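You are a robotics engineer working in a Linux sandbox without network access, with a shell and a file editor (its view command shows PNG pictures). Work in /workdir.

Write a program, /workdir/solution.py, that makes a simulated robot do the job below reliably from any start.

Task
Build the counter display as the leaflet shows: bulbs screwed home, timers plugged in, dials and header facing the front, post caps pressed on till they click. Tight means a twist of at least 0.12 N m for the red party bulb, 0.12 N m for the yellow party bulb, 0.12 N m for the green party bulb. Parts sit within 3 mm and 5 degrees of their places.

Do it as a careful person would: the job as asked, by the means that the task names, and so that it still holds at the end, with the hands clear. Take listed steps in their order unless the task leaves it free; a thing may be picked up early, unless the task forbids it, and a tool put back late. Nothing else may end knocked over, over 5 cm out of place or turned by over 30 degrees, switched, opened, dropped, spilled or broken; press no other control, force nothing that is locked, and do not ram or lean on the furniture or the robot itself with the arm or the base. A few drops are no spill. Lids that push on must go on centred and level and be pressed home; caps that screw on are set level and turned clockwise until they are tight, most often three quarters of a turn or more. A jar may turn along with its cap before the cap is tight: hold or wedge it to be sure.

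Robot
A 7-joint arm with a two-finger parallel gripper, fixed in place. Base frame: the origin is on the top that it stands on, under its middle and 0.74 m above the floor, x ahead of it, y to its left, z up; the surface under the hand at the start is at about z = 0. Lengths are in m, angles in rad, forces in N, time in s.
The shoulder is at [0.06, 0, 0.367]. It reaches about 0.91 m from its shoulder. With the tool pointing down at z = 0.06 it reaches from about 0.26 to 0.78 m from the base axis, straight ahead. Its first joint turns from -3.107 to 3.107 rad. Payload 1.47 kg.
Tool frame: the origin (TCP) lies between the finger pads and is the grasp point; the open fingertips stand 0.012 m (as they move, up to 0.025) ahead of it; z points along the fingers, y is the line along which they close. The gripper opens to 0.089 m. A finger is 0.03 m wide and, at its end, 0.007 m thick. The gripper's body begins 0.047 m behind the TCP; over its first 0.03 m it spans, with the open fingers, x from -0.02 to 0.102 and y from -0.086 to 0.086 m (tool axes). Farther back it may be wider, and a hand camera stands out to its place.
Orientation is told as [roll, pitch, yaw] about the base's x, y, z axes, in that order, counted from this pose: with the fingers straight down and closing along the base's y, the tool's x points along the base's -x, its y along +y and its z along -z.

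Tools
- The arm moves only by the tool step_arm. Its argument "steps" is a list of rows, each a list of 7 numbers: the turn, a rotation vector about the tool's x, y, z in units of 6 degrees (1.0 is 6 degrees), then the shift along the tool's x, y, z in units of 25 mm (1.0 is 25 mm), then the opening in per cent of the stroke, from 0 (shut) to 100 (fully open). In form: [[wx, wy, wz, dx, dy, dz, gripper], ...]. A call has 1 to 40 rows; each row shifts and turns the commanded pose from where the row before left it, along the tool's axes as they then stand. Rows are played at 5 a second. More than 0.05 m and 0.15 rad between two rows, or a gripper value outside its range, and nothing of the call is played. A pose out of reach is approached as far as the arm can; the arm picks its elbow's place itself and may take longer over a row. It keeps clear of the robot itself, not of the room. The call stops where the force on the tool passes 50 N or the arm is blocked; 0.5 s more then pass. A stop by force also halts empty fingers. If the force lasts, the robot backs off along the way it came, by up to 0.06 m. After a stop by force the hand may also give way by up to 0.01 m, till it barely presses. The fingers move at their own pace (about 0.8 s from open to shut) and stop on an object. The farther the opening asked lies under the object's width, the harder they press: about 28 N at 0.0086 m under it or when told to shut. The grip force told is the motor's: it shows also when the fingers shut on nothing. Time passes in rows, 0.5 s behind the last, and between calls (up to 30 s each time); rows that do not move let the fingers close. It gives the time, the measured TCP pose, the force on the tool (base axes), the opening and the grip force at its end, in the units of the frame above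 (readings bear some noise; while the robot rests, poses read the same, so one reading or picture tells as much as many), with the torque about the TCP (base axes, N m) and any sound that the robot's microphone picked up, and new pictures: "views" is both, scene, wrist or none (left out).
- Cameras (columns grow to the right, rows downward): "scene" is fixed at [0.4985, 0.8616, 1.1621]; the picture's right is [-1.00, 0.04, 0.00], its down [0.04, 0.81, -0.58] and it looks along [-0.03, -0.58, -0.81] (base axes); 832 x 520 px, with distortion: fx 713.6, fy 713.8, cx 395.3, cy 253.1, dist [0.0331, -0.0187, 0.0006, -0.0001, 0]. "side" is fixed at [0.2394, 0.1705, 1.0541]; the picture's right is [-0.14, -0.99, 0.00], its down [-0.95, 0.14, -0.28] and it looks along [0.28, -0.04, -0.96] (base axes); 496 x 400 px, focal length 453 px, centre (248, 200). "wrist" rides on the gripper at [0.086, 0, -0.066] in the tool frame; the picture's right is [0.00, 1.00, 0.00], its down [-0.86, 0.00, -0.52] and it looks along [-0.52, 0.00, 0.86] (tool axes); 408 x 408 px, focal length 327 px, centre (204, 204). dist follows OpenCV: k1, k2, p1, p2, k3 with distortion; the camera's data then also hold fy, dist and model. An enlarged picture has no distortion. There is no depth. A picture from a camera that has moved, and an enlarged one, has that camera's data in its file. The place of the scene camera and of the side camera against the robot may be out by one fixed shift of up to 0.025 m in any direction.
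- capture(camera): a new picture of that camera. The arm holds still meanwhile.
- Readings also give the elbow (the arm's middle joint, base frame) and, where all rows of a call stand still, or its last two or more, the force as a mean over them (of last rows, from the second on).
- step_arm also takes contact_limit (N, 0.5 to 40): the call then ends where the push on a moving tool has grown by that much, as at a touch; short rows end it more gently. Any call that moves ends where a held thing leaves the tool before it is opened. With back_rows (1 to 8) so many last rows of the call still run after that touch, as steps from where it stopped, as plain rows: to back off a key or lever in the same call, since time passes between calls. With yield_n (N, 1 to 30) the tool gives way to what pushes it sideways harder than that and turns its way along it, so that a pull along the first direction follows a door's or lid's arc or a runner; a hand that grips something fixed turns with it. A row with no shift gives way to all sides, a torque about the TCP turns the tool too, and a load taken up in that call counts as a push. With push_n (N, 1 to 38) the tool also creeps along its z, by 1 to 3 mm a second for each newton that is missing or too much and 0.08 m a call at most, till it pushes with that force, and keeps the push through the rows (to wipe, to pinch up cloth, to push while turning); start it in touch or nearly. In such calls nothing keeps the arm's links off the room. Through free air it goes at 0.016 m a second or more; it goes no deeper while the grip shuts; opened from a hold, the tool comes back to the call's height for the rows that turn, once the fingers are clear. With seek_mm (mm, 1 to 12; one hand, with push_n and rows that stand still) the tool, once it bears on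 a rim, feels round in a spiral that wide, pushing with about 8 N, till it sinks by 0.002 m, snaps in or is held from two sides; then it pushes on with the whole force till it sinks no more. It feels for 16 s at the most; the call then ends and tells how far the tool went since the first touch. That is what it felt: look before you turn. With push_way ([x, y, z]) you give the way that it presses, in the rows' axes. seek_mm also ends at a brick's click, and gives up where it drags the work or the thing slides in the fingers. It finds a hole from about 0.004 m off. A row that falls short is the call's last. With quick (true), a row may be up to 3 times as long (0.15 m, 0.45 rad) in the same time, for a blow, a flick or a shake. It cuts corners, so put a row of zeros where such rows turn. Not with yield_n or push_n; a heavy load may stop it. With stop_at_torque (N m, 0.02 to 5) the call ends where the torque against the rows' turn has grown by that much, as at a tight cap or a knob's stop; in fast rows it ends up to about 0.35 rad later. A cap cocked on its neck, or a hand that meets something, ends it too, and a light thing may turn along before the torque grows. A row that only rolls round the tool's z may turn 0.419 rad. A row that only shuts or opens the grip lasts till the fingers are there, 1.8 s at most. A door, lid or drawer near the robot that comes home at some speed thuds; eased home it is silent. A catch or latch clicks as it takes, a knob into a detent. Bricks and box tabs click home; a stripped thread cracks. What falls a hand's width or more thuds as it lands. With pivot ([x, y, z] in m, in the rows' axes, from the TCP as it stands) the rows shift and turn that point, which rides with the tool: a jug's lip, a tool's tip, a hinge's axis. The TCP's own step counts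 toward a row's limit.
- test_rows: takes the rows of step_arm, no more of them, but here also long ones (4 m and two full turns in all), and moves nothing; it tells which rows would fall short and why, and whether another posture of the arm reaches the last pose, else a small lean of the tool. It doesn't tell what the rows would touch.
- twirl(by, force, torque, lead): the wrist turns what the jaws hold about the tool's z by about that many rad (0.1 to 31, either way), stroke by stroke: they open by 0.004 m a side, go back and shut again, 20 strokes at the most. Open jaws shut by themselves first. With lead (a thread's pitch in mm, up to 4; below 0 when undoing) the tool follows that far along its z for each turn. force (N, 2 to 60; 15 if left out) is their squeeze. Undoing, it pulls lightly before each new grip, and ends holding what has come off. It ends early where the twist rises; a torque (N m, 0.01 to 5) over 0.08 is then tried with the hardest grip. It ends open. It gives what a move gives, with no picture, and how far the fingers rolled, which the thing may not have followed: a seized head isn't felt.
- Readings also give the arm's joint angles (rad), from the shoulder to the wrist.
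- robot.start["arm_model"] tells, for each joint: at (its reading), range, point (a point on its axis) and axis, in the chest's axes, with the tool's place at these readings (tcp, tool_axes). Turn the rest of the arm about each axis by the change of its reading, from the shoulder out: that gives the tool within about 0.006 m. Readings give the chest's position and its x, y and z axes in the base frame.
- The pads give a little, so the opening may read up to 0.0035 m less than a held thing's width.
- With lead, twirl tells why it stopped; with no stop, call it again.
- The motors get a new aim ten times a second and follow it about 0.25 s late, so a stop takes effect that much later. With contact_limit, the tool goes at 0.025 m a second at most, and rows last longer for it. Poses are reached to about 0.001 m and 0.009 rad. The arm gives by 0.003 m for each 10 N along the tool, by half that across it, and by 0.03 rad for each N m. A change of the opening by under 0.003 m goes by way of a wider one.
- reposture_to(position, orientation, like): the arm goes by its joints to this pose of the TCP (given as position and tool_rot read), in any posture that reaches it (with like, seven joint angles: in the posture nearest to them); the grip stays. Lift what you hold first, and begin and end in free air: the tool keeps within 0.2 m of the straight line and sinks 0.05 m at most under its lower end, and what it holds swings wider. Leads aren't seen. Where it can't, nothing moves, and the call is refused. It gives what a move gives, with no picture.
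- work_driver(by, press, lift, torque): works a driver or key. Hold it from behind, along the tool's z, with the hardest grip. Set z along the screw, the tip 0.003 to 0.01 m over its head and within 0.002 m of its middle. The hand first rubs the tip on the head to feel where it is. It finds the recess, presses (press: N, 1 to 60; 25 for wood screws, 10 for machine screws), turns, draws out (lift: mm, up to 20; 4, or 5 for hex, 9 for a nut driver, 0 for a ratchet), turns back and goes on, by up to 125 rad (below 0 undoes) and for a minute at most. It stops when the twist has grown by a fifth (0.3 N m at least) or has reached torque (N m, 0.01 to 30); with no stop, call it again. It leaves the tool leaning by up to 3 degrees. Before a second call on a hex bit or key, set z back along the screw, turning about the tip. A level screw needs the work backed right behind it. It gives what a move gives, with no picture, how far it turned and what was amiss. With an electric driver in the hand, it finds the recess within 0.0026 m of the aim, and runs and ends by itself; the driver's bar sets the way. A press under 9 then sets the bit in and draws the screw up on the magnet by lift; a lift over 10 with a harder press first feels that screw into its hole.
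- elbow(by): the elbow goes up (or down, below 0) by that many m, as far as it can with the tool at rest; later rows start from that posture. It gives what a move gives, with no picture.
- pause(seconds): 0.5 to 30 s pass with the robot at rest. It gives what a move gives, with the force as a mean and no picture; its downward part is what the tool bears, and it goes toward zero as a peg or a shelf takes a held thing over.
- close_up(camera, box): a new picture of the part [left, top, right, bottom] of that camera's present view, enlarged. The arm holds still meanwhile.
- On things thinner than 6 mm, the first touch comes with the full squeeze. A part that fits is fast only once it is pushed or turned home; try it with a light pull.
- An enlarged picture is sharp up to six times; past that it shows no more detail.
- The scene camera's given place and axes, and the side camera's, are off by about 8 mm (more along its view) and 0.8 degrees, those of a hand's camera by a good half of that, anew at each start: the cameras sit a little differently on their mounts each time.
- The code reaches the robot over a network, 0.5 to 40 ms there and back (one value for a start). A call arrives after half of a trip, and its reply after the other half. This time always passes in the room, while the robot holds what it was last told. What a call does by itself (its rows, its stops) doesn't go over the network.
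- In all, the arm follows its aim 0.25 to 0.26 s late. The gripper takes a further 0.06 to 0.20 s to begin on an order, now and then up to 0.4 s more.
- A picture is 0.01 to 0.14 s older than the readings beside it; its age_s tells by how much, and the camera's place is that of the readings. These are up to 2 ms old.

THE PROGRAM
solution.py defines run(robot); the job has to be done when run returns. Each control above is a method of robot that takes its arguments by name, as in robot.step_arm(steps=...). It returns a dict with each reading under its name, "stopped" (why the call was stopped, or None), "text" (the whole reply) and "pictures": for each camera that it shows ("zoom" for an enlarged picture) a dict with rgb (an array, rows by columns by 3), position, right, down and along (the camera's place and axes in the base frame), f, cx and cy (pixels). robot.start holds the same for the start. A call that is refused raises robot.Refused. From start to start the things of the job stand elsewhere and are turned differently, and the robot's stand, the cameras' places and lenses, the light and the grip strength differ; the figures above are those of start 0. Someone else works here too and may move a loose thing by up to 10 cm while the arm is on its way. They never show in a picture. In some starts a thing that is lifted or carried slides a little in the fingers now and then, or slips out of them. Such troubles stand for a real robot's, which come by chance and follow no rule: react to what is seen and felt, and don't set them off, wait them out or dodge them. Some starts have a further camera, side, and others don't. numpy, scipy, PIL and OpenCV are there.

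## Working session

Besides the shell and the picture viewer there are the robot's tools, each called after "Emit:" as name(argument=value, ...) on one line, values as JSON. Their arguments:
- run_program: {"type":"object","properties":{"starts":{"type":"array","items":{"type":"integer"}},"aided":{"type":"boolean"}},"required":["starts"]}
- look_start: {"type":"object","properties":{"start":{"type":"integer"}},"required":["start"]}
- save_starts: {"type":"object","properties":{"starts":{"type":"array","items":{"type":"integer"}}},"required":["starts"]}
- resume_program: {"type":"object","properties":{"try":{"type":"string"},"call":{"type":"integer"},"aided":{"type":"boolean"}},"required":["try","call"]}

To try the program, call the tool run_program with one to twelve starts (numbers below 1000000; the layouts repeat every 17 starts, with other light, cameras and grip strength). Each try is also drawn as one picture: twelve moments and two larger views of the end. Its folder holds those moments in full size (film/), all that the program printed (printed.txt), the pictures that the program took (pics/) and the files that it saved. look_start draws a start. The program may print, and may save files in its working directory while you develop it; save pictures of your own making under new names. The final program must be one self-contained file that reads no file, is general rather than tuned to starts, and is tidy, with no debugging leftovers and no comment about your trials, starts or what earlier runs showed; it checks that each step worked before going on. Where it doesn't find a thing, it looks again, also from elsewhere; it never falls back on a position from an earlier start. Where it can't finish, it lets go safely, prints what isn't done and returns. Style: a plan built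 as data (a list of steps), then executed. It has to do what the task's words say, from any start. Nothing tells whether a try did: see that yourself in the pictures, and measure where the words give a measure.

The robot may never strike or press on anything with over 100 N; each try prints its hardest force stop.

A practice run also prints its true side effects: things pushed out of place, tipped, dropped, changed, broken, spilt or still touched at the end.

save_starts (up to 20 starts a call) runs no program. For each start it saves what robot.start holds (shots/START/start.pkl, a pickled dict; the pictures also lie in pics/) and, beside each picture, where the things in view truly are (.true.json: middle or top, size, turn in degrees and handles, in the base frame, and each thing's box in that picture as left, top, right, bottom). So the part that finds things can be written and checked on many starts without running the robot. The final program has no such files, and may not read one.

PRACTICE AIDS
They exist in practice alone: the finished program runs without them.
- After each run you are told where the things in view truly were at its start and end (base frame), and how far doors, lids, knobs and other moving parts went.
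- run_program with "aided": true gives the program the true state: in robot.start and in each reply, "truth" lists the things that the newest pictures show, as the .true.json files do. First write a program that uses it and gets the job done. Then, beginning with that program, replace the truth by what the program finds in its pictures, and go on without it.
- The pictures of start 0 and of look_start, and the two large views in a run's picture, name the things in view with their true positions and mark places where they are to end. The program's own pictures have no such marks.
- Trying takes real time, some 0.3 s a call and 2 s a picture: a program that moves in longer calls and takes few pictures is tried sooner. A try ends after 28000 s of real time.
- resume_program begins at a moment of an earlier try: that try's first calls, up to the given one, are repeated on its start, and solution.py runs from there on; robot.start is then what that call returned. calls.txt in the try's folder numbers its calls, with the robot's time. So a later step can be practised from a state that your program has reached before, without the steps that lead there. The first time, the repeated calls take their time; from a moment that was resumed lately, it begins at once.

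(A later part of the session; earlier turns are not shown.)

```bash
cd /workdir; cat dev/src/60_cell.py dev/src/40_kit.py; cat dev/aid.py
```

```text
# ---------------------------------------------------------------- finding postures and ways between them

@dataclass
class Exit:
    """Straight moves that lead from a pose into the open, and the posture there."""
    path: list
    q: np.ndarray
    length: float


class Cell:
    """The arm among the things around it."""

    def __init__(self, arm):
        self.arm, self.chain = arm, arm.chain
        self.kit = self.board = None
        self.parts = []
        self.held = self.hold = None
        self.misses = []

    def carry(self, part, hold):
        """Notes which part is in the hand, if any, and its pose in the tool frame."""
        self.held, self.hold = part, hold
        self.arm.load = NO_LOAD if part is None else np.c_[apply(hold, part.kind.balls[:, :3]), part.kind.balls[:, 3]]

    def part_blocks(self, without=None, doubtful=False):
        return [piece for part in self.parts if (part.seen or doubtful) and part is not without
                for piece in moved(part.pose, part.kind.blocks)]

    def blocks(self, without=None):
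        """All that the arm must keep clear of, but for one part; that is the held one unless another is named."""
        found = STAND + [TABLE]
        if self.kit is not None:
            found += moved(self.kit, PLINTH) + moved(self.board, BOARD + BACKDROP)
        return found + self.part_blocks(without or self.held, doubtful=True)

    def props(self, part, level):
        """What rises above a level, but for the part itself."""
        return [piece for piece in self.blocks(part) if top_of([piece]) > level + 0.002]

    def level(self, point):
        """The height of the surface under a point."""
        for B, half, _ in moved(self.kit, TERRACES) + moved(self.board, BOARD[:1]):
            if (np.abs(apply(inv(B), point)) < half)[:2].all():
                return B[2, 3] + half[2]
        return 0.0

    def is_near_board(self, point):
        x, y, _ = apply(inv(self.board), point)
        return abs(x) < 0.5 and -0.35 < y < 0.28

    def free_spots(self, part, count=3):
        """Poses, with all headings, at those few places on the board that have the most room round them."""
        spots = apply(self.board, np.array(grid(np.arange(-0.36, 0.37, 0.02), np.arange(-0.04, 0.19, 0.02), [0.02], 0))[:, :3])
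        gaps = np.min([distances(spots, *piece) for piece in self.props(part, BOARD_TOP)], axis=0)
        found = []
        for _ in range(count):
            found.append(spots[gaps.argmax()] * (1, 1, 0) + BOARD_TOP * Z)
            gaps[norm(spots - found[-1], axis=1) < 0.1] = -1
        return np.array([pose(spot) @ turn for spot in found for turn in turns(12)])

    def free_racks(self, part):
        """Poses in which the part can be stood up on the board."""
        return np.array([T for T in (self.board @ rack for rack in part.kind.racks)
                         if all(other is part or norm(other.place - T[:3, 3]) > 0.045 for other in self.parts)])

    def move_kit(self, kit):
        """Notes the plinth's new pose; what is fitted to it goes along."""
        for part in self.parts:
            if part.fitted:
                part.pose = kit @ inv(self.kit) @ part.pose
        self.kit = kit

    def rate(self, paths, balls, blocks, margin=0.0):
        """What each short path of tool poses (n, m, 4, 4) costs; infinite if it is out of reach or not free.

        It costs more near poses in which the hand has fared badly.
        """
        costs, gaps = np.full(len(paths), np.inf), np.ones(len(paths))
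        free = np.flatnonzero(tilt_of(paths[:, 0] @ DOWN) < 65 * DEG)
        for i in range(paths.shape[1]):
            gaps[free] = np.minimum(gaps[free], room(paths[free, i], balls, blocks))
            free = free[gaps[free] > margin]
        if len(free):
            q, reached, cost = None, True, 0
            for i in range(paths.shape[1]):
                q, there = self.chain.solve(paths[free, i], q)
                reached &= there & (clearance(*self.chain.body(q, NO_LOAD), blocks) > 0.01)
                cost = np.maximum(cost, self.chain.awkwardness(q))
            cost += 0.03 * np.abs(q - self.arm.q).sum(1) + 2 * ramp(gaps[free], margin + 0.008, margin) ** 2
            for miss, weight in self.misses:
                cost += weight * ramp((norm(paths[free, :, :3] - miss[:3], axis=2) @ (0.1, 0, 0.1, 1)).min(1), 0.12, 0)
            costs[free] = np.where(reached, cost, np.inf)
        return costs

    def open_to(self, opening):
        """Sets the opening of the empty hand, first drawing it back if the fingers would meet something."""
        arm = self.arm
        if abs(opening - arm.opening) > 0.001:
            balls = np.vstack([finger_balls(gap) for gap in np.linspace(arm.gap, opening, 5)])
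            for _ in range(3):
                if room(arm.tool[None], balls, self.blocks())[0] < 0.005:
                    arm.glide(arm.tool @ pose(-0.025 * Z))
            arm.set_opening(opening)

    def exits(self, T, q, balls, blocks):
        """Ways up from a pose, and from there in or out, that end in a posture fit to sweep the joints from."""
        outward = unit((T[:3, 3] - self.chain.shoulder) * (1, 1, 0))
        least = min(room(T[None], balls, blocks)[0] - 0.002, 0.008)
        found = []
        for first in (Z, -T[:3, 2]):
            for up, out in itertools.product((0, 0.05, 0.1, 0.17, 0.25), (0, 0.06, -0.06, 0.14, -0.14, -0.28)):
                above = pose(up * first) @ T
                path = [above] * bool(up) + [pose(out * outward) @ above] * bool(out)
                gaps = room(along([T] + path), balls, blocks)
                if gaps.min() > least and gaps[-1] > 0.03:
                    found.append(Exit(path, q, up + abs(out)))
        if not found:
            return []
        corners = np.array([(way.path or [T])[0] for way in found])
        stops, turned = self.chain.solve(corners, np.tile(q, (len(found), 1)))
        stops, reached = self.chain.solve(np.array([(way.path or [T])[-1] for way in found]), stops)
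        easy = turned & reached & (stops[:, 3] < self.chain.high[3] - 0.06)
        return [Exit(way.path, stop, way.length) for way, stop, ok in zip(found, stops, easy) if ok]

    def is_free(self, a, b, balls, blocks):
        """Whether a sweep of the joints keeps its distance, which at its ends may be less."""
        centres, radii = self.chain.body(sweep(a, b), balls)
        gaps = clearance(centres, radii, blocks)
        ends = [gaps[end] + 0.15 * norm(centres - centres[end], axis=2).max(1) for end in (0, -1)]
        return min(gaps[0], gaps[-1]) > 0.004 and (gaps >= np.minimum(np.minimum(*ends) - 0.002, 0.025)).all()

    def legs(self, a, b):
        """Splits a sweep of the joints until the tool keeps near the straight line in each piece."""
        places = self.chain.forward(sweep(a, b))[0][:, :3, 3]
        stray = norm(places - np.linspace(places[0], places[-1], len(places)), axis=1).max()
        if stray < 0.16 and places[:, 2].min() > min(places[0, 2], places[-1, 2]) - 0.03:
            return [b]
        return self.legs(a, (a + b) / 2) + self.legs((a + b) / 2, b)

    def swing(self, q):
        """Sweeps the joints to a posture.  A part is carried the same way, but slowly and in straight moves."""
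        arm = self.arm
        if self.held or not all(arm.reposture(leg) for leg in self.legs(arm.q, q)):
            poses = self.chain.forward(sweep(arm.q, q))[0]
            arm.glide(*poses[:0:-3][::-1])
            if not is_near(arm.tool, poses[-1], 0.01, 0.05) and not arm.reposture(q):
                raise Trouble('the arm does not get there')

    def travel(self, goal):
        """Brings the tool to a pose, and notes it if that fails."""
        try:
            self.steer(goal)
        except Trouble as trouble:
            self.misses += [(goal, 3)] * (not isinstance(trouble, Lost))
            raise

    def steer(self, goal):
        """The way to a pose leads straight into the open, on by a sweep of the joints, and straight in again."""
        arm, balls, blocks = self.arm, self.arm.balls(), self.blocks()
        if is_near(arm.tool, goal, 0.12, 0.3):
            gaps = room(np.array([between(arm.tool, goal, share) for share in np.linspace(0, 1, 12)]), balls, blocks)
            if gaps.min() > min(gaps[0], gaps[-1], 0.012) - 0.002:
                return arm.glide(goal)
        q, reached = self.chain.solve(goal[None])
        entries = self.exits(goal, q[0], balls, blocks) if reached[0] else []
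        for attempt in range(3 * bool(entries)):
            pairs = sorted(itertools.product(self.exits(arm.tool, arm.q, balls, blocks), entries),
                           key=lambda pair: sum(way.length + 0.1 * bool(way.path) for way in pair))
            out, entry = next(((out, entry) for out, entry in pairs[:40] + pairs[40::len(pairs) // 100 + 1]
                               if self.is_free(out.q, entry.q, balls, blocks)), (None, None))
            if out is None:
                if attempt:
                    break
                arm.move(raised(arm.tool @ pose(-0.04 * Z), 0.02), pace=0.005, contact_limit=8)
                continue
            if out.path:
                arm.glide(*out.path)
                if not self.is_free(arm.q, entry.q, balls, blocks):
                    continue
            self.swing(entry.q)
            if entry.path:
                arm.glide(*entry.path[-2::-1], goal)
            return
        raise Trouble('there is no free way')


def room(poses, balls, blocks):
    return clearance(carried(poses, balls), balls[:, 3], blocks)


def along(corners):
    """Poses at short intervals on straight moves that keep the tool's orientation."""
    places = [np.linspace(a[:3, 3], b[:3, 3], int(apart(a, b)[0] / 0.012) + 2) for a, b in zip(corners, corners[1:])]
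    places = np.vstack([corners[0][:3, 3]] + places)
    poses = np.tile(corners[0], (len(places), 1, 1))
    poses[:, :3, 3] = places
    return poses


def sweep(a, b):
    return np.linspace(a, b, int(np.abs(b - a).max() / 0.04) + 6)


# ---------------------------------------------------------------- the plinth and the kit board, in the kit frame

BOARD_TOP, PLINTH_TOP = 0.009, 0.035
LAMPS = [np.array((x, 0.005, 0.0635)) for x in (-0.072, 0, 0.072)]
OUTLETS = [np.array((x, -0.022, 0.057)) for x in (-0.148, 0.148)]
SLOTS = [np.array((x, -0.066, 0.0442)) for x in (-0.072, 0, 0.072)]
SLEEVES = [np.array((x, 0.066, 0.070)) for x in (-0.12, 0.12)]
TICKET_RACKS = [(-0.245, y, BOARD_TOP) for y in (0.115, 0.185, 0.045)]


def standing(top, half_x, half_y, foot=0.0):
    return block((top[0], top[1], (top[2] + foot) / 2), (half_x, half_y, (top[2] - foot) / 2))


FITTINGS = ([standing(top, 0.013, 0.013) for top in LAMPS] + [standing(top, 0.03, 0.03) for top in OUTLETS]
            + [standing(top, 0.0286, 0.0051) for top in SLOTS] + [standing(top, 0.0123, 0.0123) for top in SLEEVES])
PLINTH = FITTINGS + [standing((0, 0, PLINTH_TOP), 0.18, 0.085, BOARD_TOP)]
TERRACES = [standing(top, 0.03, 0.03) for top in OUTLETS] + PLINTH[-1:]
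BOARD = ([standing((0, 0.07, BOARD_TOP), 0.43, 0.165)]
         + [standing((0.245, y, 0.031), 0.013, 0.013) for y in (-0.02, 0.07, 0.16)]
         + [standing((0.36, y + dy, 0.031), 0.024, 0.004) for y in (0.015, 0.145) for dy in (-0.03, 0.03)]
         + [standing((-0.325, y, 0.031), 0.013, 0.013) for y in (0.03, 0.13)]
         + [standing((x, y, 0.017), 0.015, 0.005) for x, y, _ in TICKET_RACKS]
         + [standing((-0.395, y, 0.029), 0.006, 0.015) for y in (0.02, 0.16)])
# Too low to be in the way: the roses round the lamp holders, and the board's label.
ROSES = [standing((*top[:2], 0.040), 0.021, 0.021) for top in LAMPS]
LABEL = [standing((0.366, -0.082, BOARD_TOP), 0.055, 0.008)]
# The leaflet, the wall, and room for whatever lies on the bench beyond the board's ends.
BACKDROP = [(pose((0, 0.335, 0.125), -32 * DEG * X), np.array((0.215, 0.012, 0.17)), 0.0),
            block((0, 0.63, 0.5), (2, 0.2, 0.6)), standing((0.67, 0.07, 0.06), 0.2, 0.2),
            standing((-0.68, 0.07, 0.08), 0.2, 0.2)]

PLINTH_RIMS = np.vstack(
    [frame(top, 0.03, 0.03, BRIGHT, 8) for top in OUTLETS]
    + [frame(top, 0.0286, 0.0051, BRIGHT, 5, 0.25) for top in SLOTS]
    + [frame(top, 0.0123, 0.0123, BRIGHT, 5, 0.25) for top in SLEEVES]
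    + [ring(top, 0.015, BRIGHT, 24) for top in LAMPS]
    + [ring((*top[:2], 0.040), 0.022, BRIGHT, 20) for top in LAMPS]
    + [frame((0, 0, PLINTH_TOP - 0.0005), 0.18, 0.085, -BRIGHT, 10, 0.05)])
PLINTH_HOLES = np.vstack([ring(top, 0.00745, -BRIGHT, 16) for top in LAMPS]
                         + [ring(top + x * X, 0.0029, -BRIGHT, 10) for top in OUTLETS for x in (-0.0095, 0.0095)])


def plinth_outline(eye):
    shape = np.vstack([skyline(PLINTH_RIMS, eye), PLINTH_HOLES])
    return shape[~screened(eye, shape[:, :3] + 0.001 * Z, FITTINGS)]


WHITE_SPOTS = np.array([top + (x, y, 0) for top in OUTLETS for x in (-0.02, 0.02) for y in (-0.02, 0, 0.02)]
                       + [top + (x, 0, -0.008) for top in LAMPS for x in (-0.01, 0.01)]
                       + [top - 0.012 * Z for top in SLEEVES for _ in range(2)])
BLUE_SPOTS = np.array([(x, y, PLINTH_TOP) for x, y in itertools.chain(
    itertools.product((-0.09, -0.045, 0, 0.045, 0.09), (-0.042, 0.05, 0.074)),
    itertools.product((-0.166, 0.166), (-0.072, 0.04, 0.072)))])
BOARD_SPOTS = np.array([(x, y, 0.02) for x, y in itertools.chain(
    itertools.product((-0.15, -0.075, 0, 0.075, 0.15), (-0.11, 0.11)),
    itertools.product((-0.205, 0.205), (-0.06, 0, 0.06)))])


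def plinth_guesses(view, count=4):
    """The likeliest poses of the kit, judged by the plinth's blue top and white fittings."""
    rgb = cv2.GaussianBlur(view.rgb, (0, 0), max(1.0, 0.003 * view.focal[0] / view.pose[2, 3]))
    blue = ramp((rgb[..., 2] - rgb[..., :2].max(-1)) / (rgb[..., 2] + 10), 0.06, 0.2)
    light = np.log(rgb.min(-1) + 5)
    white = ramp(light, *np.percentile(light, (35, 97)))
    span = np.arange(-0.9, 0.9, 0.008)
    places = np.stack(np.meshgrid(span, span, [0.0]), -1).reshape(-1, 3)
    around = np.array([(x, y, PLINTH_TOP) for x in (-0.05, 0, 0.05) for y in (-0.05, 0, 0.05)])
    blueness = view.look_up(blue, places[:, None] + around).mean(1)
    places = places[np.argsort(-blueness)[:min(1500, max(1, (blueness > 0.25).sum()))]]
    angles, scores = np.arange(0, 360, 4) * DEG, []
    for angle in angles:
        def mean(image, spots):
            return view.look_up(image, places[:, None] + apply(spin(Z, angle), spots)).mean(1)
        scores.append(mean(blue - 0.5 * white, BLUE_SPOTS) + mean(white - blue, WHITE_SPOTS) - mean(blue, BOARD_SPOTS))
    scores, guesses = np.array(scores), []
    for _ in range(count):
        i, j = np.unravel_index(scores.argmax(), scores.shape)
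        guesses.append(pose(places[j], angles[i] * Z))
        scores[np.ix_(np.abs(wrap(angles - angles[i])) < 0.3, norm(places - places[j], axis=1) < 0.04)] = -9
    return guesses


def find_plinth(view):
    """The kit's pose as one view shows it, or None."""
    fits = [fit_pose([view], plinth_outline, guess, (0.02, 0.02, 0.01), (0.01, 0.01, 0.1),
                     (0.007, 0.005, 0.003, 0.002, 0.001), slide=0.012) for guess in plinth_guesses(view)]
    found, result = max(fits, key=lambda pair: pair[1].count)
    if result.support < 0.35 or result.count < 80:
        return None
    level = view.on_level(view.project(apply(found, 0.05 * Z)), 0.05)
    return pose((*level[:2], 0), azimuth(found[:, 0]) * Z)


def calibrate(views, kit, mount, kit_spread, mount_spread, slide):
    """Refines the kit's pose and a camera's mount together, from pictures of the plinth."""
    terms = [(view, plinth_outline, lambda values, given=view.given:
              inv(given @ mount @ nudge(values[6:])) @ kit @ nudge(values)) for view in views]
    result = fit(terms, np.r_[kit_spread, mount_spread], (0.004, 0.003, 0.002, 0.001, 0.0006, 0.0006), slide)
    return kit @ nudge(result.values), mount @ nudge(result.values[6:]), result


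def white_balance(view, kit):
    """Gains that turn the outlets' tops a neutral white."""
    spots = apply(kit, WHITE_SPOTS[:12])
    white = np.median(view.colours(view.project(spots[view.sees(spots)])), axis=0)
    return white.mean() / white


import pickle,time,traceback
np.set_printoptions(suppress=True,precision=1,linewidth=170)
LAY=[(.4428,.0809,-135),(.4074,.0452,-135),(.256,.12,-90),(.256,.32,-90),(.256,-.18,-90),(.256,.02,-90)]
NAMES={**{k:c+' party bulb' for c,k in BULBS.items()},**{k:c+' price ticket' for c,k in TICKETS.items()},TIMER:'dial timer',POST:'grooved post',HEADER:'header board',CAP:'post cap'}
MID={Bulb:.0392,Timer:.028,Ticket:.018,Post:.0885,Header:.065,Cap:.009}
MAXCALLS,MAXREAL=900,3600
class Runaway(Exception): pass
def ticket_no(tag):
    import os
    for i in range(99):
        try: os.mkdir('/tmp/var_%s_%d'%(tag,i));return i
        except FileExistsError: pass
class Spy:
    """Logs what truly happens."""
    def __init__(self,robot):
        self._r=robot;self.start=robot.start;self.Refused=robot.Refused;self.n=0;self.things=[dict(t) for t in robot.start.get('truth',[])];self.rel=None;self.time=0;self.builder=None;self.t0=time.time();self.pics=0
    def __getattr__(self,name):
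        f=getattr(self._r,name)
        def call(**kw):
            if self.n>MAXCALLS or time.time()-self.t0>MAXREAL: raise Runaway()
            self.n+=1;self.pics+=name in('capture','close_up')
            try: r=f(**kw)
            except self.Refused as e: print('  ~refused',self.n,name,str(e)[:200]);raise
            self.watch(name,r);return r
        return call
    def kit(self,p): 
        K=self.builder.cell.board;return (1000*apply(inv(K),p)).round() if K is not None else p
    def watch(self,name,r):
        self.time=r.get('time',self.time)
        if r.get('heard'): print('  ~heard',self.n,name,r['heard'])
        if r.get('stopped') and 'as much as was asked' not in r['stopped'] and 'torque asked' not in r['stopped']: print('  ~stopped',self.n,name,r['stopped'][:150])
        if 'truth' not in r: return
        cell=self.builder.cell;arm=cell.arm
        tool=pose(r['position'], Rotation.from_euler('xyz', r['tool_rot']).as_rotvec()) @ DOWN if 'position' in r else arm.tool
        held=cell.held;used=set()
        if held is None: self.rel=None
        for t in r['truth']:
            same=[(norm(np.subtract(o['centre'],t['centre'])),i) for i,o in enumerate(self.things) if o['name']==t['name'] and i not in used]
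            rel=apply(inv(tool),t['centre'])
            inhand=held is not None and NAMES[held.kind]==t['name'] and norm(rel-apply(cell.hold,MID[type(held.kind)]*Z))<0.035
            if inhand and self.rel is not None: i=self.rel[0]
            else:
                same=[x for x in same if self.rel is None or x[1]!=self.rel[0]] or same
                if not same or (min(same)[0]>0.03 and len([o for o in self.things if o['name']==t['name']])<sum(NAMES[k]==t['name'] for k,_ in HOMES)): self.things.append(dict(t));used.add(len(self.things)-1);continue
                i=min(same)[1]
            used.add(i);o=self.things[i];d=norm(np.subtract(o['centre'],t['centre']))
            if inhand:
                if self.rel is None: self.rel=(i,rel)
                if norm(rel-self.rel[1])>0.0025: print('  ~slide',self.n,name,t['name'],(1000*(rel-self.rel[1])).round(1),'tilt',t['tilt']);self.rel=(i,rel)
            elif (d>0.0045 or abs(t['tilt']-o['tilt'])>3) and name!='twirl': print('  ~moved',self.n,name,'t=%.0f'%self.time,t['name'],self.kit(o['centre']),'->',self.kit(t['centre']),'yaw',o['yaw'],t['yaw'],'tilt',t['tilt'],'tcp',self.kit(tool[:3,3]))
            self.things[i]=dict(t)
    def off(self,part,goal):
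        c=apply(goal,MID[type(part.kind)]*Z);t=min([t for t in self.things if t['name']==NAMES[part.kind]],key=lambda t:norm(c-t['centre']));return 1000*self.builder.cell.kit[:3,:3].T@(t['centre']-c)
    def err(self,part):
        c=apply(part.pose,MID[type(part.kind)]*Z);ts=[t for t in self.things if t['name']==NAMES[part.kind]]
        if not ts: return ''
        t=min(ts,key=lambda t:norm(c-t['centre']));yaw=np.arctan2(part.pose[1,0],part.pose[0,0])
        per=2*np.pi/len(part.kind.alike);dy=(yaw-t['yaw']*DEG+per/2)%per-per/2
        return 'err %s yaw %s tilt %.1f/%d'%(1000*self.builder.cell.kit[:3,:3].T@(c-t['centre']),'-' if isinstance(part.kind,Bulb) else round(dy/DEG),tilt_of(part.pose)/DEG,t['tilt'])
def wrap_method(cls,name,after):
    f=getattr(cls,name)
    def g(self,*a,**k):
        r=f(self,*a,**k);after(self,r,*a);return r
    setattr(cls,name,g)
SPY=None;LAST={};DUMP=[]
_fit=fit
def fit(*a,**k):
    LAST['fit']=r=_fit(*a,**k);return r
_View=View.__init__
def _vi(self,picture,*a):
    _View(self,picture,*a);self.n=SPY.n if SPY else 0;self.picture=picture
View.__init__=_vi
def dump(tag,eyes,views,part):
    cell=eyes.cell;ix=lambda p:None if p is None else cell.parts.index(p)
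    pickle.dump(dict(tag=tag,views=[(v.picture,v.fingers) for v in views],mount=eyes.mount,balance=eyes.balance,kit=cell.kit,board=cell.board,poses=[p.pose for p in cell.parts],fitted=[p.fitted for p in cell.parts],seen=[p.seen for p in cell.parts],part=ix(part),held=ix(cell.held),hold=cell.hold,tool=cell.arm.tool,gap=cell.arm.gap,camera=cell.arm.camera,truth=[dict(t) for t in SPY.things]),open('d%04d_%s%s.pkl'%(views[0].n,tag,'' if part is None else ix(part)),'wb'))
_track=Eyes.track
def track(self,part,view):
    dump('spot',self,[view],part);r=_track(self,part,view);q=settle([view],part.kind,part.pose,0)[1]
    print(' spot',view.n,NAMES[part.kind],r,SPY.err(part),'sup %.2f n %d'%(q.support,q.count));return r
Eyes.track=track
_spot=Eyes.spot
def spot(self,part,view,tried):
    t=time.process_time();r=_spot(self,part,view,tried);print(' find',view.n,NAMES[part.kind],r,SPY.err(part),'cpu %.1f'%(time.process_time()-t));return r
Eyes.spot=spot
_study=Eyes.study
def study(self,part,centre):
    n=SPY.n;t=time.process_time();r=_study(self,part,centre);vs=[v for v in DUMP if v.n>n];vs and dump('study',self,vs,part);q=settle(vs,part.kind,part.pose,0)[1]
    print(' study',n,'-',SPY.n,NAMES[part.kind],r,'at',SPY.kit(centre),'views',len(vs),SPY.err(part),'sup %.2f n %d'%(q.support,q.count),'cpu %.0f'%(time.process_time()-t));return r
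Eyes.study=study
_view=Eyes.view
def view_(self,box=None):
    v=_view(self,box);DUMP.append(v);del DUMP[:-4];return v
Eyes.view=view_
_ch=Eyes.check_hold
def ch(self,r,*a):
    h=self.cell.hold;_ch(self,r,*a);cell=self.cell;h2=cell.hold;cell.hold=h;dump('hold',self,[v for v in DUMP if v.n>=r.n],cell.held);cell.hold=h2
    cell.held.pose=self.arm.tool@cell.hold
    print(' hold',r.n,'foot shift',1000*(cell.hold-h)[:3,3],'turn',turn_of(cell.hold@inv(h))/DEG,SPY.err(cell.held),'sup %.2f n %d'%(LAST['fit'].support,LAST['fit'].count));return r
Eyes.check_hold=ch
_cp=Eyes.check_plinth
def cp(self,view):
    k=self.cell.kit;r=_cp(self,view);d=1000*(inv(k)@self.cell.kit)[:2,3]
    if norm(d)>0.5 or LAST['fit'].support<0.5: print('  plinth',d,'sup %.2f n %d'%(LAST['fit'].support,LAST['fit'].count))
    return r
Eyes.check_plinth=cp
wrap_method(Builder,'choose',lambda s,r,step:print(' choose',SPY.n,'' if r[0].kind is step.kind else 'CLEAR '+NAMES[r[0].kind],'lean %d seat %d roll %d w %d'%(round(tilt_of(r[1].on(r[0].pose)@DOWN)/DEG),round(tilt_of(r[1].tool@DOWN)/DEG),round(r[1].tip/DEG),1000*r[1].width),'' if r[2] is None else 'stopover %s tilt %d'%(SPY.kit(r[2][:3,3]),tilt_of(r[2])/DEG)))
wrap_method(Builder,'push_in',lambda s,r,step,mouth:print(' sunk',SPY.n,'%.1f of %.1f'%(1000*s.sunk(mouth),1000*step.kind.depth)))
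_play=Arm.play
def play(self,rows,**k):
    r=_play(self,rows,**k)
    if 'stop_at_torque' in k: print(' stroke' if r else ' tight',SPY.n,'twist %.2f'%self.twist,'F',self.force,'gap %.1f'%(1000*self.gap),'q7 %.2f'%self.q[6],'tcp',1000*apply(inv(SPY.builder.cell.kit),self.tool[:3,3]),[t['centre'][2] for t in SPY.things if 'bulb' in t['name'] and norm(t['centre']-self.tool[:3,3])<.04])
    return r
Arm.play=play
_mis=misplacement
_insp=Eyes.inspect
def insp(self,part,goal):
    n=SPY.n;r=_insp(self,part,goal);vs=[v for v in DUMP if v.n>n];dump('confirm',self,vs,part);print(' confirm',SPY.n,r,'views',len(vs),'%.2f'%LAST.pop('mis',9),SPY.err(part),'true off',SPY.off(part,goal),'sup %.2f n %d'%(LAST['fit'].support,LAST['fit'].count));return r
Eyes.inspect=insp
def misplacement(*a):
    LAST['mis']=r=_mis(*a);return r
_put=Builder.put
def put(self,*a,**k):
    r=_put(self,*a,**k)
    if not r: print('  touch',SPY.n,'foot',1000*apply(inv(self.cell.kit),(self.arm.tool@self.cell.hold)[:3,3]),'goal',1000*apply(inv(self.cell.kit),a[-1][:3,3]),'F',self.arm.force)
    return r
Builder.put=put
wrap_method(Eyes,'align',lambda s,r,views:len(views)==6 and print(' align',len(views),'sup %.2f n %d'%(r.support,r.count),'kit',1000*s.cell.kit[:2,3],'%.2f'%(np.arctan2(s.cell.kit[1,0],s.cell.kit[0,0])/DEG),'mount',1000*s.mount[:3,3],1000*turn_of(s.mount)))
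def setup(robot):
    global SPY
    SPY=Spy(robot);SPY.builder=b=Builder(SPY,make_plan());return b
_perform=Builder.perform
def perform(self,step,tries=10):
    if ONLY and not any(w in step.title for w in ONLY): return True
    print('==',step.title,'call',SPY.n,'t=%.0f'%SPY.time)
    r=_perform(self,step,tries)
    if not r and self.cell.held: self.set_down(self.taken_from)
    return True
Builder.perform=perform
def verdict(plan,builder):
    P=[t for t in SPY.things if t['name']=='display plinth']
    if not P: return ''
    K=pose((*P[0]['centre'][:2],0),P[0]['yaw']*DEG*Z);out=[];worst=(0,'')
    for s in plan:
        if ONLY and not any(w in s.title for w in ONLY): continue
        G=s.goal(K);c=apply(G,MID[type(s.kind)]*Z);ts=[t for t in SPY.things if t['name']==NAMES[s.kind]]
        if not ts: out.append(s.title+' unseen');continue
        t=min(ts,key=lambda t:norm(c-t['centre']));d=1000*K[:3,:3].T@(t['centre']-c);per=2*np.pi/len(s.kind.alike)
        dy=0 if isinstance(s.kind,Bulb) else ((t['yaw']*DEG-azimuth(G[:,0])+per/2)%per-per/2)/DEG
        worst=max(worst,(round(float(norm(d)),1),s.title.split('the ')[1]))
        if norm(d)>2.4 or abs(dy)>3 or t['tilt']>3 or d[2]>1.2: out.append('%s %s yaw %d tilt %d'%(s.title,d,dy,t['tilt']))
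    return 'plinth moved %s worst %s %s'%(1000*(inv(builder.cell.board)@builder.cell.kit)[:2,3],worst,out)
def run(robot):
    builder=setup(robot);plan=builder.plan;bad=[]
    try:
        builder.eyes.survey(HOMES)
        for step in plan: builder.perform(step)
        if all(s.state=='done' for s in plan):
            print('== look over call',SPY.n)
            for step in builder.look_over(): builder.perform(step,1 if step.state=='started' else 10)
        builder.stand_back()
    except Exception as e: traceback.print_exc(file=__import__('sys').stdout,limit=-3);bad.append(repr(e))
    print(' '*2900+verdict(plan,builder),'NOT DONE',[s.title for s in plan if s.state!='done' and (not ONLY or any(w in s.title for w in ONLY))],bad,'calls',SPY.n,'real',round(time.time()-SPY.t0),'cpu',round(time.process_time()),'pics',SPY.pics)
ONLY=()
```

```bash
cd /workdir; grep -n "" runs/037_start113/printed.txt | sed -n '/== slide in the header/,$p' | cut -c1-220 | head -60; echo; grep -n "" runs/037_start108/printed.txt | sed -n '/== stand up the right/,$p' | cut -c1-220 | head -90
```

```text
127:== slide in the header call 368 t=722
128: spot 370 header board True err [-0.2 -0.3 -0.1] yaw 0 tilt 0.3/0 sup 1.00 n 90
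129: choose 372  lean 15 seat 15 roll 1 w 3 
130: spot 375 header board True err [ 0.6 -0.4 -0. ] yaw 0 tilt 0.3/0 sup 0.95 n 58
131:  touch 385 foot [  1.2  65.7 215. ] goal [-14.5  66.  215.4] F [-0.7 -1.5 -0.3]
132:  touch 386 foot [  1.   65.5 215. ] goal [-14.5  66.  215.4] F [-1.2 -0.6  0.1]
133:  touch 387 foot [  0.6  64.7 214.5] goal [-14.5  66.  215.4] F [-1.4 -1.4 -1. ]
134:  touch 388 foot [ -0.7  66.7 209.6] goal [  4.7  66.  205. ] F [-0.3  0.4 -1.2]
135:  touch 389 foot [ -1.   66.6 207.4] goal [  4.7  66.  192. ] F [-0.7  0.  -0.7]
136:  ~slide 390 step_arm header board [16.1 -0.4  0.4] tilt 27
137:  ~slide 391 step_arm header board [ 8.2  0.3 -4.1] tilt 42
138:  ~slide 392 step_arm header board [ 6.2  0.  -4.1] tilt 56
139: sunk 393 123.1 of 142.0
140: confirm 403 False views 3 9.00 err [-24.    1.2 -15.2] yaw 1 tilt 1.8/57 true off [13.9  0.2 34. ] sup 0.16 n 26
141:  ~moved 404 reposture_to t=799 header board [ 15.  66. 169.] -> [ 15.  47. 168.] yaw -136.0 -137.0 tilt 59 tcp [-16.  16. 296.]
142:  ~moved 406 step_arm t=802 header board [ 15.  47. 168.] -> [ 17.  44. 182.] yaw -137.0 -126.0 tilt 50 tcp [-17.  16. 295.]
143:  ~moved 407 step_arm t=803 header board [ 17.  44. 182.] -> [ 18.  90. 167.] yaw -126.0 -135.0 tilt 59 tcp [-28.  85. 291.]
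144: spot 408 header board False err [-26.8 -22.8 -13.2] yaw 0 tilt 1.8/59 sup 0.33 n 27
145:  ~moved 409 reposture_to t=807 header board [ 18.  90. 167.] -> [ 22.  99. 165.] yaw -135.0 -134.0 tilt 62 tcp [  4.  79. 274.]
146:  ~moved 410 step_arm t=808 header board [ 22.  99. 165.] -> [ 83. 128.  53.] yaw -134.0 -128.0 tilt 120 tcp [  4.  79. 224.]
147:  ~moved 412 step_arm t=811 header board [ 84. 128.  49.] -> [ 88. 132.  41.] yaw -127.0 -126.0 tilt 118 tcp [  3.  77. 272.]
148: study 408 - 417 header board True at [44. 68. 35.] views 3 err [-0.7  0.1 -0.1] yaw 0 tilt 119.6/118 sup 0.62 n 177 cpu 28
149: find 408 header board True err [-0.7  0.1 -0.1] yaw 0 tilt 119.6/118 cpu 28.1
150:slide in the header: it does not sit in its place
151: spot 419 header board True err [-0.1 -0.  -0. ] yaw 0 tilt 119.6/118 sup 0.80 n 80
152:slide in the header: there is no way to take hold of it
153: spot 421 header board True err [-0.  -0.   0.1] yaw 0 tilt 119.6/118 sup 0.80 n 80
154:slide in the header: there is no way to take hold of it
155: spot 423 header board True err [-0.  -0.1  0.2] yaw 0 tilt 119.6/118 sup 0.80 n 80
156:slide in the header: there is no way to take hold of it
157: spot 425 header board True err [-0.1  0.1  0.2] yaw 0 tilt 119.6/118 sup 0.79 n 79
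158:slide in the header: there is no way to take hold of it
159: spot 427 header board True err [0.1 0.  0.3] yaw 0 tilt 119.6/118 sup 0.80 n 80
160:slide in the header: there is no way to take hold of it
161: spot 429 header board True err [-0.1 -0.1  0.4] yaw 0 tilt 119.6/118 sup 0.79 n 79
162:slide in the header: there is no way to take hold of it
163: spot 431 header board True err [0.  0.1 0.4] yaw 0 tilt 119.6/118 sup 0.80 n 80
164:slide in the header: there is no way to take hold of it
165: spot 433 header board True err [-0.4 -0.1  0.3] yaw 0 tilt 119.6/118 sup 0.78 n 78
166:slide in the header: there is no way to take hold of it
167: spot 435 header board True err [-0.  -0.   0.3] yaw 0 tilt 119.6/118 sup 0.77 n 77
168:slide in the header: there is no way to take hold of it
169:== press on the left cap call 435 t=864
170: choose 437  lean 0 seat 0 roll 0 w 23 
171: spot 441 post cap True err [ 0.2 -1.1  0. ] yaw 0 tilt 0.0/0 sup 0.98 n 45
172: hold 447 foot shift [-0.1 -1.2 -0.3] turn [-0.  -0.5  0. ] err [-1.2 -1.   0.4] yaw 0 tilt 0.4/0 sup 0.82 n 64
173:  ~heard 451 step_arm snap
174: sunk 451 9.2 of 9.0
175: confirm 455 True views 1 0.14 err [-0.  -0.2 -0. ] yaw 0 tilt 0.6/0 true off [ 0.1  0.1 -0. ] sup 0.88 n 44
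176:== press on the right cap call 455 t=899
177: choose 457  lean 0 seat 0 roll 0 w 23 
178: spot 461 post cap True err [ 0.4 -0.5  0.1] yaw 0 tilt 0.0/0 sup 1.00 n 46
179: hold 468 foot shift [-0.  -0.2  0.5] turn [-0.  -0.   0.1] err [ 0.5 -0.6  0.6] yaw 0 tilt 0.2/0 sup 0.87 n 69
180:  ~heard 472 step_arm snap
181: sunk 472 8.5 of 9.0
182: confirm 476 True views 1 0.23 err [ 0.9 -0.3  0.7] yaw 0 tilt 0.9/0 true off [-0.9  0.1 -0. ] sup 0.86 n 43
183:                                                                                                                                                                                                                        

111:== stand up the right post call 323 t=615
112: choose 325  lean 0 seat 0 roll 0 w 16 
113: spot 329 grooved post True err [-1.2  0.2 -0.4] yaw 2 tilt 0.6/0 sup 0.85 n 73
114:  ~heard 334 step_arm thud
115:  ~stopped 334 step_arm stopped in row 33: the held thing left the tool; the commanded pose is now the measured one
116:  ~moved 334 step_arm t=641 grooved post [-325.  130.  188.] -> [ 35. 140.  17.] yaw -133.0 123.0 tilt 90 tcp [-22. 148. 356.]
117:stand up the right post: the part has left the fingers
118: spot 337 grooved post False err [-55.8   7.8  80.5] yaw -17 tilt 0.3/90 sup 0.33 n 30
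119: study 337 - 343 grooved post False at [ 19. 149.  35.] views 3 err [-55.8   7.8  80.5] yaw -17 tilt 0.3/90 sup 0.16 n 48 cpu 31
120: find 337 grooved post False err [-55.8   7.8  80.5] yaw -17 tilt 0.3/90 cpu 31.2
121: spot 345 grooved post False err [-55.8   7.8  80.5] yaw -17 tilt 0.3/90 sup 0.21 n 24
122: find 345 grooved post False err [-55.8   7.8  80.5] yaw -17 tilt 0.3/90 cpu 0.5
123: spot 347 grooved post False err [-55.8   7.8  80.5] yaw -17 tilt 0.3/90 sup 0.18 n 17
124: find 347 grooved post False err [-55.8   7.8  80.5] yaw -17 tilt 0.3/90 cpu 0.4
125: spot 349 grooved post False err [-55.8   7.8  80.5] yaw -17 tilt 0.3/90 sup 0.00 n 0
126: find 349 grooved post False err [-55.8   7.8  80.5] yaw -17 tilt 0.3/90 cpu 0.4
127: spot 351 grooved post False err [-55.8   7.8  80.5] yaw -17 tilt 0.3/90 sup 0.00 n 0
128: study 351 - 353 grooved post False at [-449.  -88.   35.] views 1 err [-55.8   7.8  80.5] yaw -17 tilt 0.3/90 sup 0.00 n 0 cpu 3
129: study 353 - 355 grooved post False at [-300.  -44.   35.] views 1 err [-55.8   7.8  80.5] yaw -17 tilt 0.3/90 sup 0.00 n 0 cpu 3
130: find 351 grooved post False err [-55.8   7.8  80.5] yaw -17 tilt 0.3/90 cpu 6.4
131: spot 358 grooved post False err [-55.8   7.8  80.5] yaw -17 tilt 0.3/90 sup 0.00 n 0
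132: study 358 - 364 grooved post False at [139. 126.  35.] views 3 err [-55.8   7.8  80.5] yaw -17 tilt 0.3/90 sup 0.11 n 25 cpu 32
133: find 358 grooved post False err [-55.8   7.8  80.5] yaw -17 tilt 0.3/90 cpu 32.5
134: spot 366 grooved post False err [-55.8   7.8  80.5] yaw -17 tilt 0.3/90 sup 0.00 n 0
135: study 366 - 372 grooved post False at [-487.  -13.   35.] views 3 err [-55.8   7.8  80.5] yaw -17 tilt 0.3/90 sup 0.00 n 0 cpu 25
136: study 372 - 378 grooved post False at [-412.   53.   35.] views 3 err [-55.8   7.8  80.5] yaw -17 tilt 0.3/90 sup 0.00 n 0 cpu 26
137: find 366 grooved post False err [-55.8   7.8  80.5] yaw -17 tilt 0.3/90 cpu 51.0
138: spot 382 grooved post False err [-55.8   7.8  80.5] yaw -17 tilt 0.3/90 sup 0.15 n 5
139: study 382 - 389 grooved post False at [ 31. 120.  35.] views 3 err [-55.8   7.8  80.5] yaw -17 tilt 0.3/90 sup 0.13 n 41 cpu 20
140: find 382 grooved post False err [-55.8   7.8  80.5] yaw -17 tilt 0.3/90 cpu 20.6
141:stand up the right post: it is nowhere to be seen
142: spot 391 grooved post False err [-55.8   7.8  80.5] yaw -17 tilt 0.3/90 sup 0.31 n 27
143: study 391 - 397 grooved post True at [ 20. 148.  35.] views 3 err [-2.1 -1.1  1.2] yaw 180 tilt 89.5/90 sup 0.70 n 195 cpu 20
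144: find 391 grooved post True err [-2.1 -1.1  1.2] yaw 180 tilt 89.5/90 cpu 20.6
145: choose 399  lean 32 seat 60 roll 0 w 16 
146: spot 403 grooved post True err [-2.  -1.5  1.1] yaw 180 tilt 89.5/90 sup 0.84 n 57
147: hold 409 foot shift [-3.5  1.5  3.1] turn [-0.3 -0.3  0.6] err [-0.6 -0.4  1.6] yaw 177 tilt 0.8/1 sup 0.76 n 52
148:  plinth [ 0. -0.] sup 0.00 n 0
149:  touch 412 foot [120.4  65.6  65.1] goal [120.  66.  52.] F [ 0.2 -0.4  0.2]
150:  ~stopped 413 step_arm stopped in row 2: it sank and bears again, or is held from two sides; the commanded pose is now the measured one
151: sunk 414 34.1 of 35.0
152: confirm 423 False views 3 35.84 err [-0.  -0.1 -0.5] yaw 179 tilt 0.1/0 true off [ 0.  -0.1  0.5] sup 0.67 n 185
153:stand up the right post: it does not sit in its place
154: choose 425  lean 0 seat 0 roll 0 w 16 
155: spot 429 grooved post True err [-1.1 -0.  -0.5] yaw 179 tilt 1.3/0 sup 0.71 n 58
156: hold 436 foot shift [-1.  -0.2 -0.8] turn [-0.  -0.6 -0. ] err [-0.2  0.2  2.5] yaw -180 tilt 0.6/1 sup 0.69 n 79
157: sunk 443 32.1 of 35.0
158: confirm 448 True views 1 0.16 err [-0.1 -0.1 -0.5] yaw 179 tilt 0.1/0 true off [ 0.  -0.1  0.5] sup 0.75 n 60
159:== slide in the header call 448 t=1023
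160: spot 450 header board True err [-1.2 -0.5 -0.1] yaw 0 tilt 0.5/0 sup 1.00 n 90
161: choose 452  lean 15 seat 15 roll 1 w 3 
162: spot 456 header board True err [-1.  -0.5 -0. ] yaw 0 tilt 0.1/0 sup 1.00 n 28
163:  plinth [-0.3 -0.5] sup 1.00 n 46
164:  touch 466 foot [ -4.9  66.2 214.4] goal [-14.5  66.  215.4] F [-0.6 -1.1 -0.2]
165:  touch 467 foot [ -5.7  67.1 215.4] goal [-14.5  66.  215.4] F [-1.1 -1.6  0. ]
166:  ~slide 469 step_arm header board [6.9 0.  0.7] tilt 10
167:  ~slide 470 step_arm header board [20.6 -0.3 -7.8] tilt 54
168: sunk 473 121.1 of 142.0
169:  ~moved 475 step_arm t=1080 header board [ 13.  67. 171.] -> [  9.  66. 169.] yaw -135.0 -136.0 tilt 57 tcp [-29.  66. 264.]
170: confirm 482 False views 3 9.00 err [-19.5   1.5 -13.2] yaw 2 tilt 3.6/57 true off [ 7.7  1.1 34. ] sup 0.13 n 22
171:  ~moved 486 step_arm t=1102 header board [  9.  68. 169.] -> [ 72. 151.  25.] yaw -135.0 -119.0 tilt 99 tcp [-29.  86. 291.]
172: spot 487 header board False err [-83.1 -83.4 130.8] yaw -15 tilt 3.6/99 sup 0.27 n 22
173: study 487 - 491 header board True at [ 64. 143.  35.] views 2 err [-0.   0.1  0.2] yaw -180 tilt 80.3/99 sup 0.83 n 163 cpu 8
174: find 487 header board True err [-0.   0.1  0.2] yaw -180 tilt 80.3/99 cpu 8.4
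175:slide in the header: it does not sit in its place
176: spot 493 header board True err [-0.1  0.1  0. ] yaw -179 tilt 80.3/99 sup 0.90 n 86
177:slide in the header: there is no way to take hold of it
178: spot 495 header board True err [-0.2  0.2 -0.1] yaw -179 tilt 80.3/99 sup 0.89 n 85
179:slide in the header: there is no way to take hold of it
180: spot 497 header board True err [-0.4  0.2 -0.2] yaw -179 tilt 80.3/99 sup 0.85 n 82
181:slide in the header: there is no way to take hold of it
182: spot 499 header board True err [-0.3  0.1 -0.3] yaw -179 tilt 80.3/99 sup 0.89 n 85
183:slide in the header: there is no way to take hold of it
184: spot 501 header board True err [-0.3  0.1 -0.3] yaw -179 tilt 80.3/99 sup 0.84 n 81
185:slide in the header: there is no way to take hold of it
186: spot 503 header board True err [-0.6  0.2 -0.3] yaw -179 tilt 80.3/99 sup 0.86 n 83
187:slide in the header: there is no way to take hold of it
188: spot 505 header board True err [-0.5  0.2 -0.4] yaw -179 tilt 80.3/99 sup 0.89 n 85
189:slide in the header: there is no way to take hold of it
190: spot 507 header board True err [-0.5  0.4 -0.4] yaw -179 tilt 80.3/99 sup 0.85 n 82
191:slide in the header: there is no way to take hold of it
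192: spot 509 header board True err [-0.3  0.1 -0.4] yaw -179 tilt 80.3/99 sup 0.86 n 83
193:slide in the header: there is no way to take hold of it
194:== press on the left cap call 509 t=1132
195: choose 511  lean 0 seat 0 roll 0 w 23 
196: spot 515 post cap True err [-0.1 -1.  -0. ] yaw 0 tilt 0.0/0 sup 0.96 n 44
197: hold 521 foot shift [-0.5 -0.3 -0.5] turn [ 0.  -1.3 -0. ] err [-0.5 -0.6  1.3] yaw 1 tilt 1.3/0 sup 0.57 n 45
198:  ~heard 525 step_arm snap
199: sunk 525 8.1 of 9.0
200: confirm 529 True views 1 0.26 err [-0.1  0.2 -0.4] yaw 0 tilt 1.2/0 true off [0.1 0.1 0. ] sup 0.86 n 43
```

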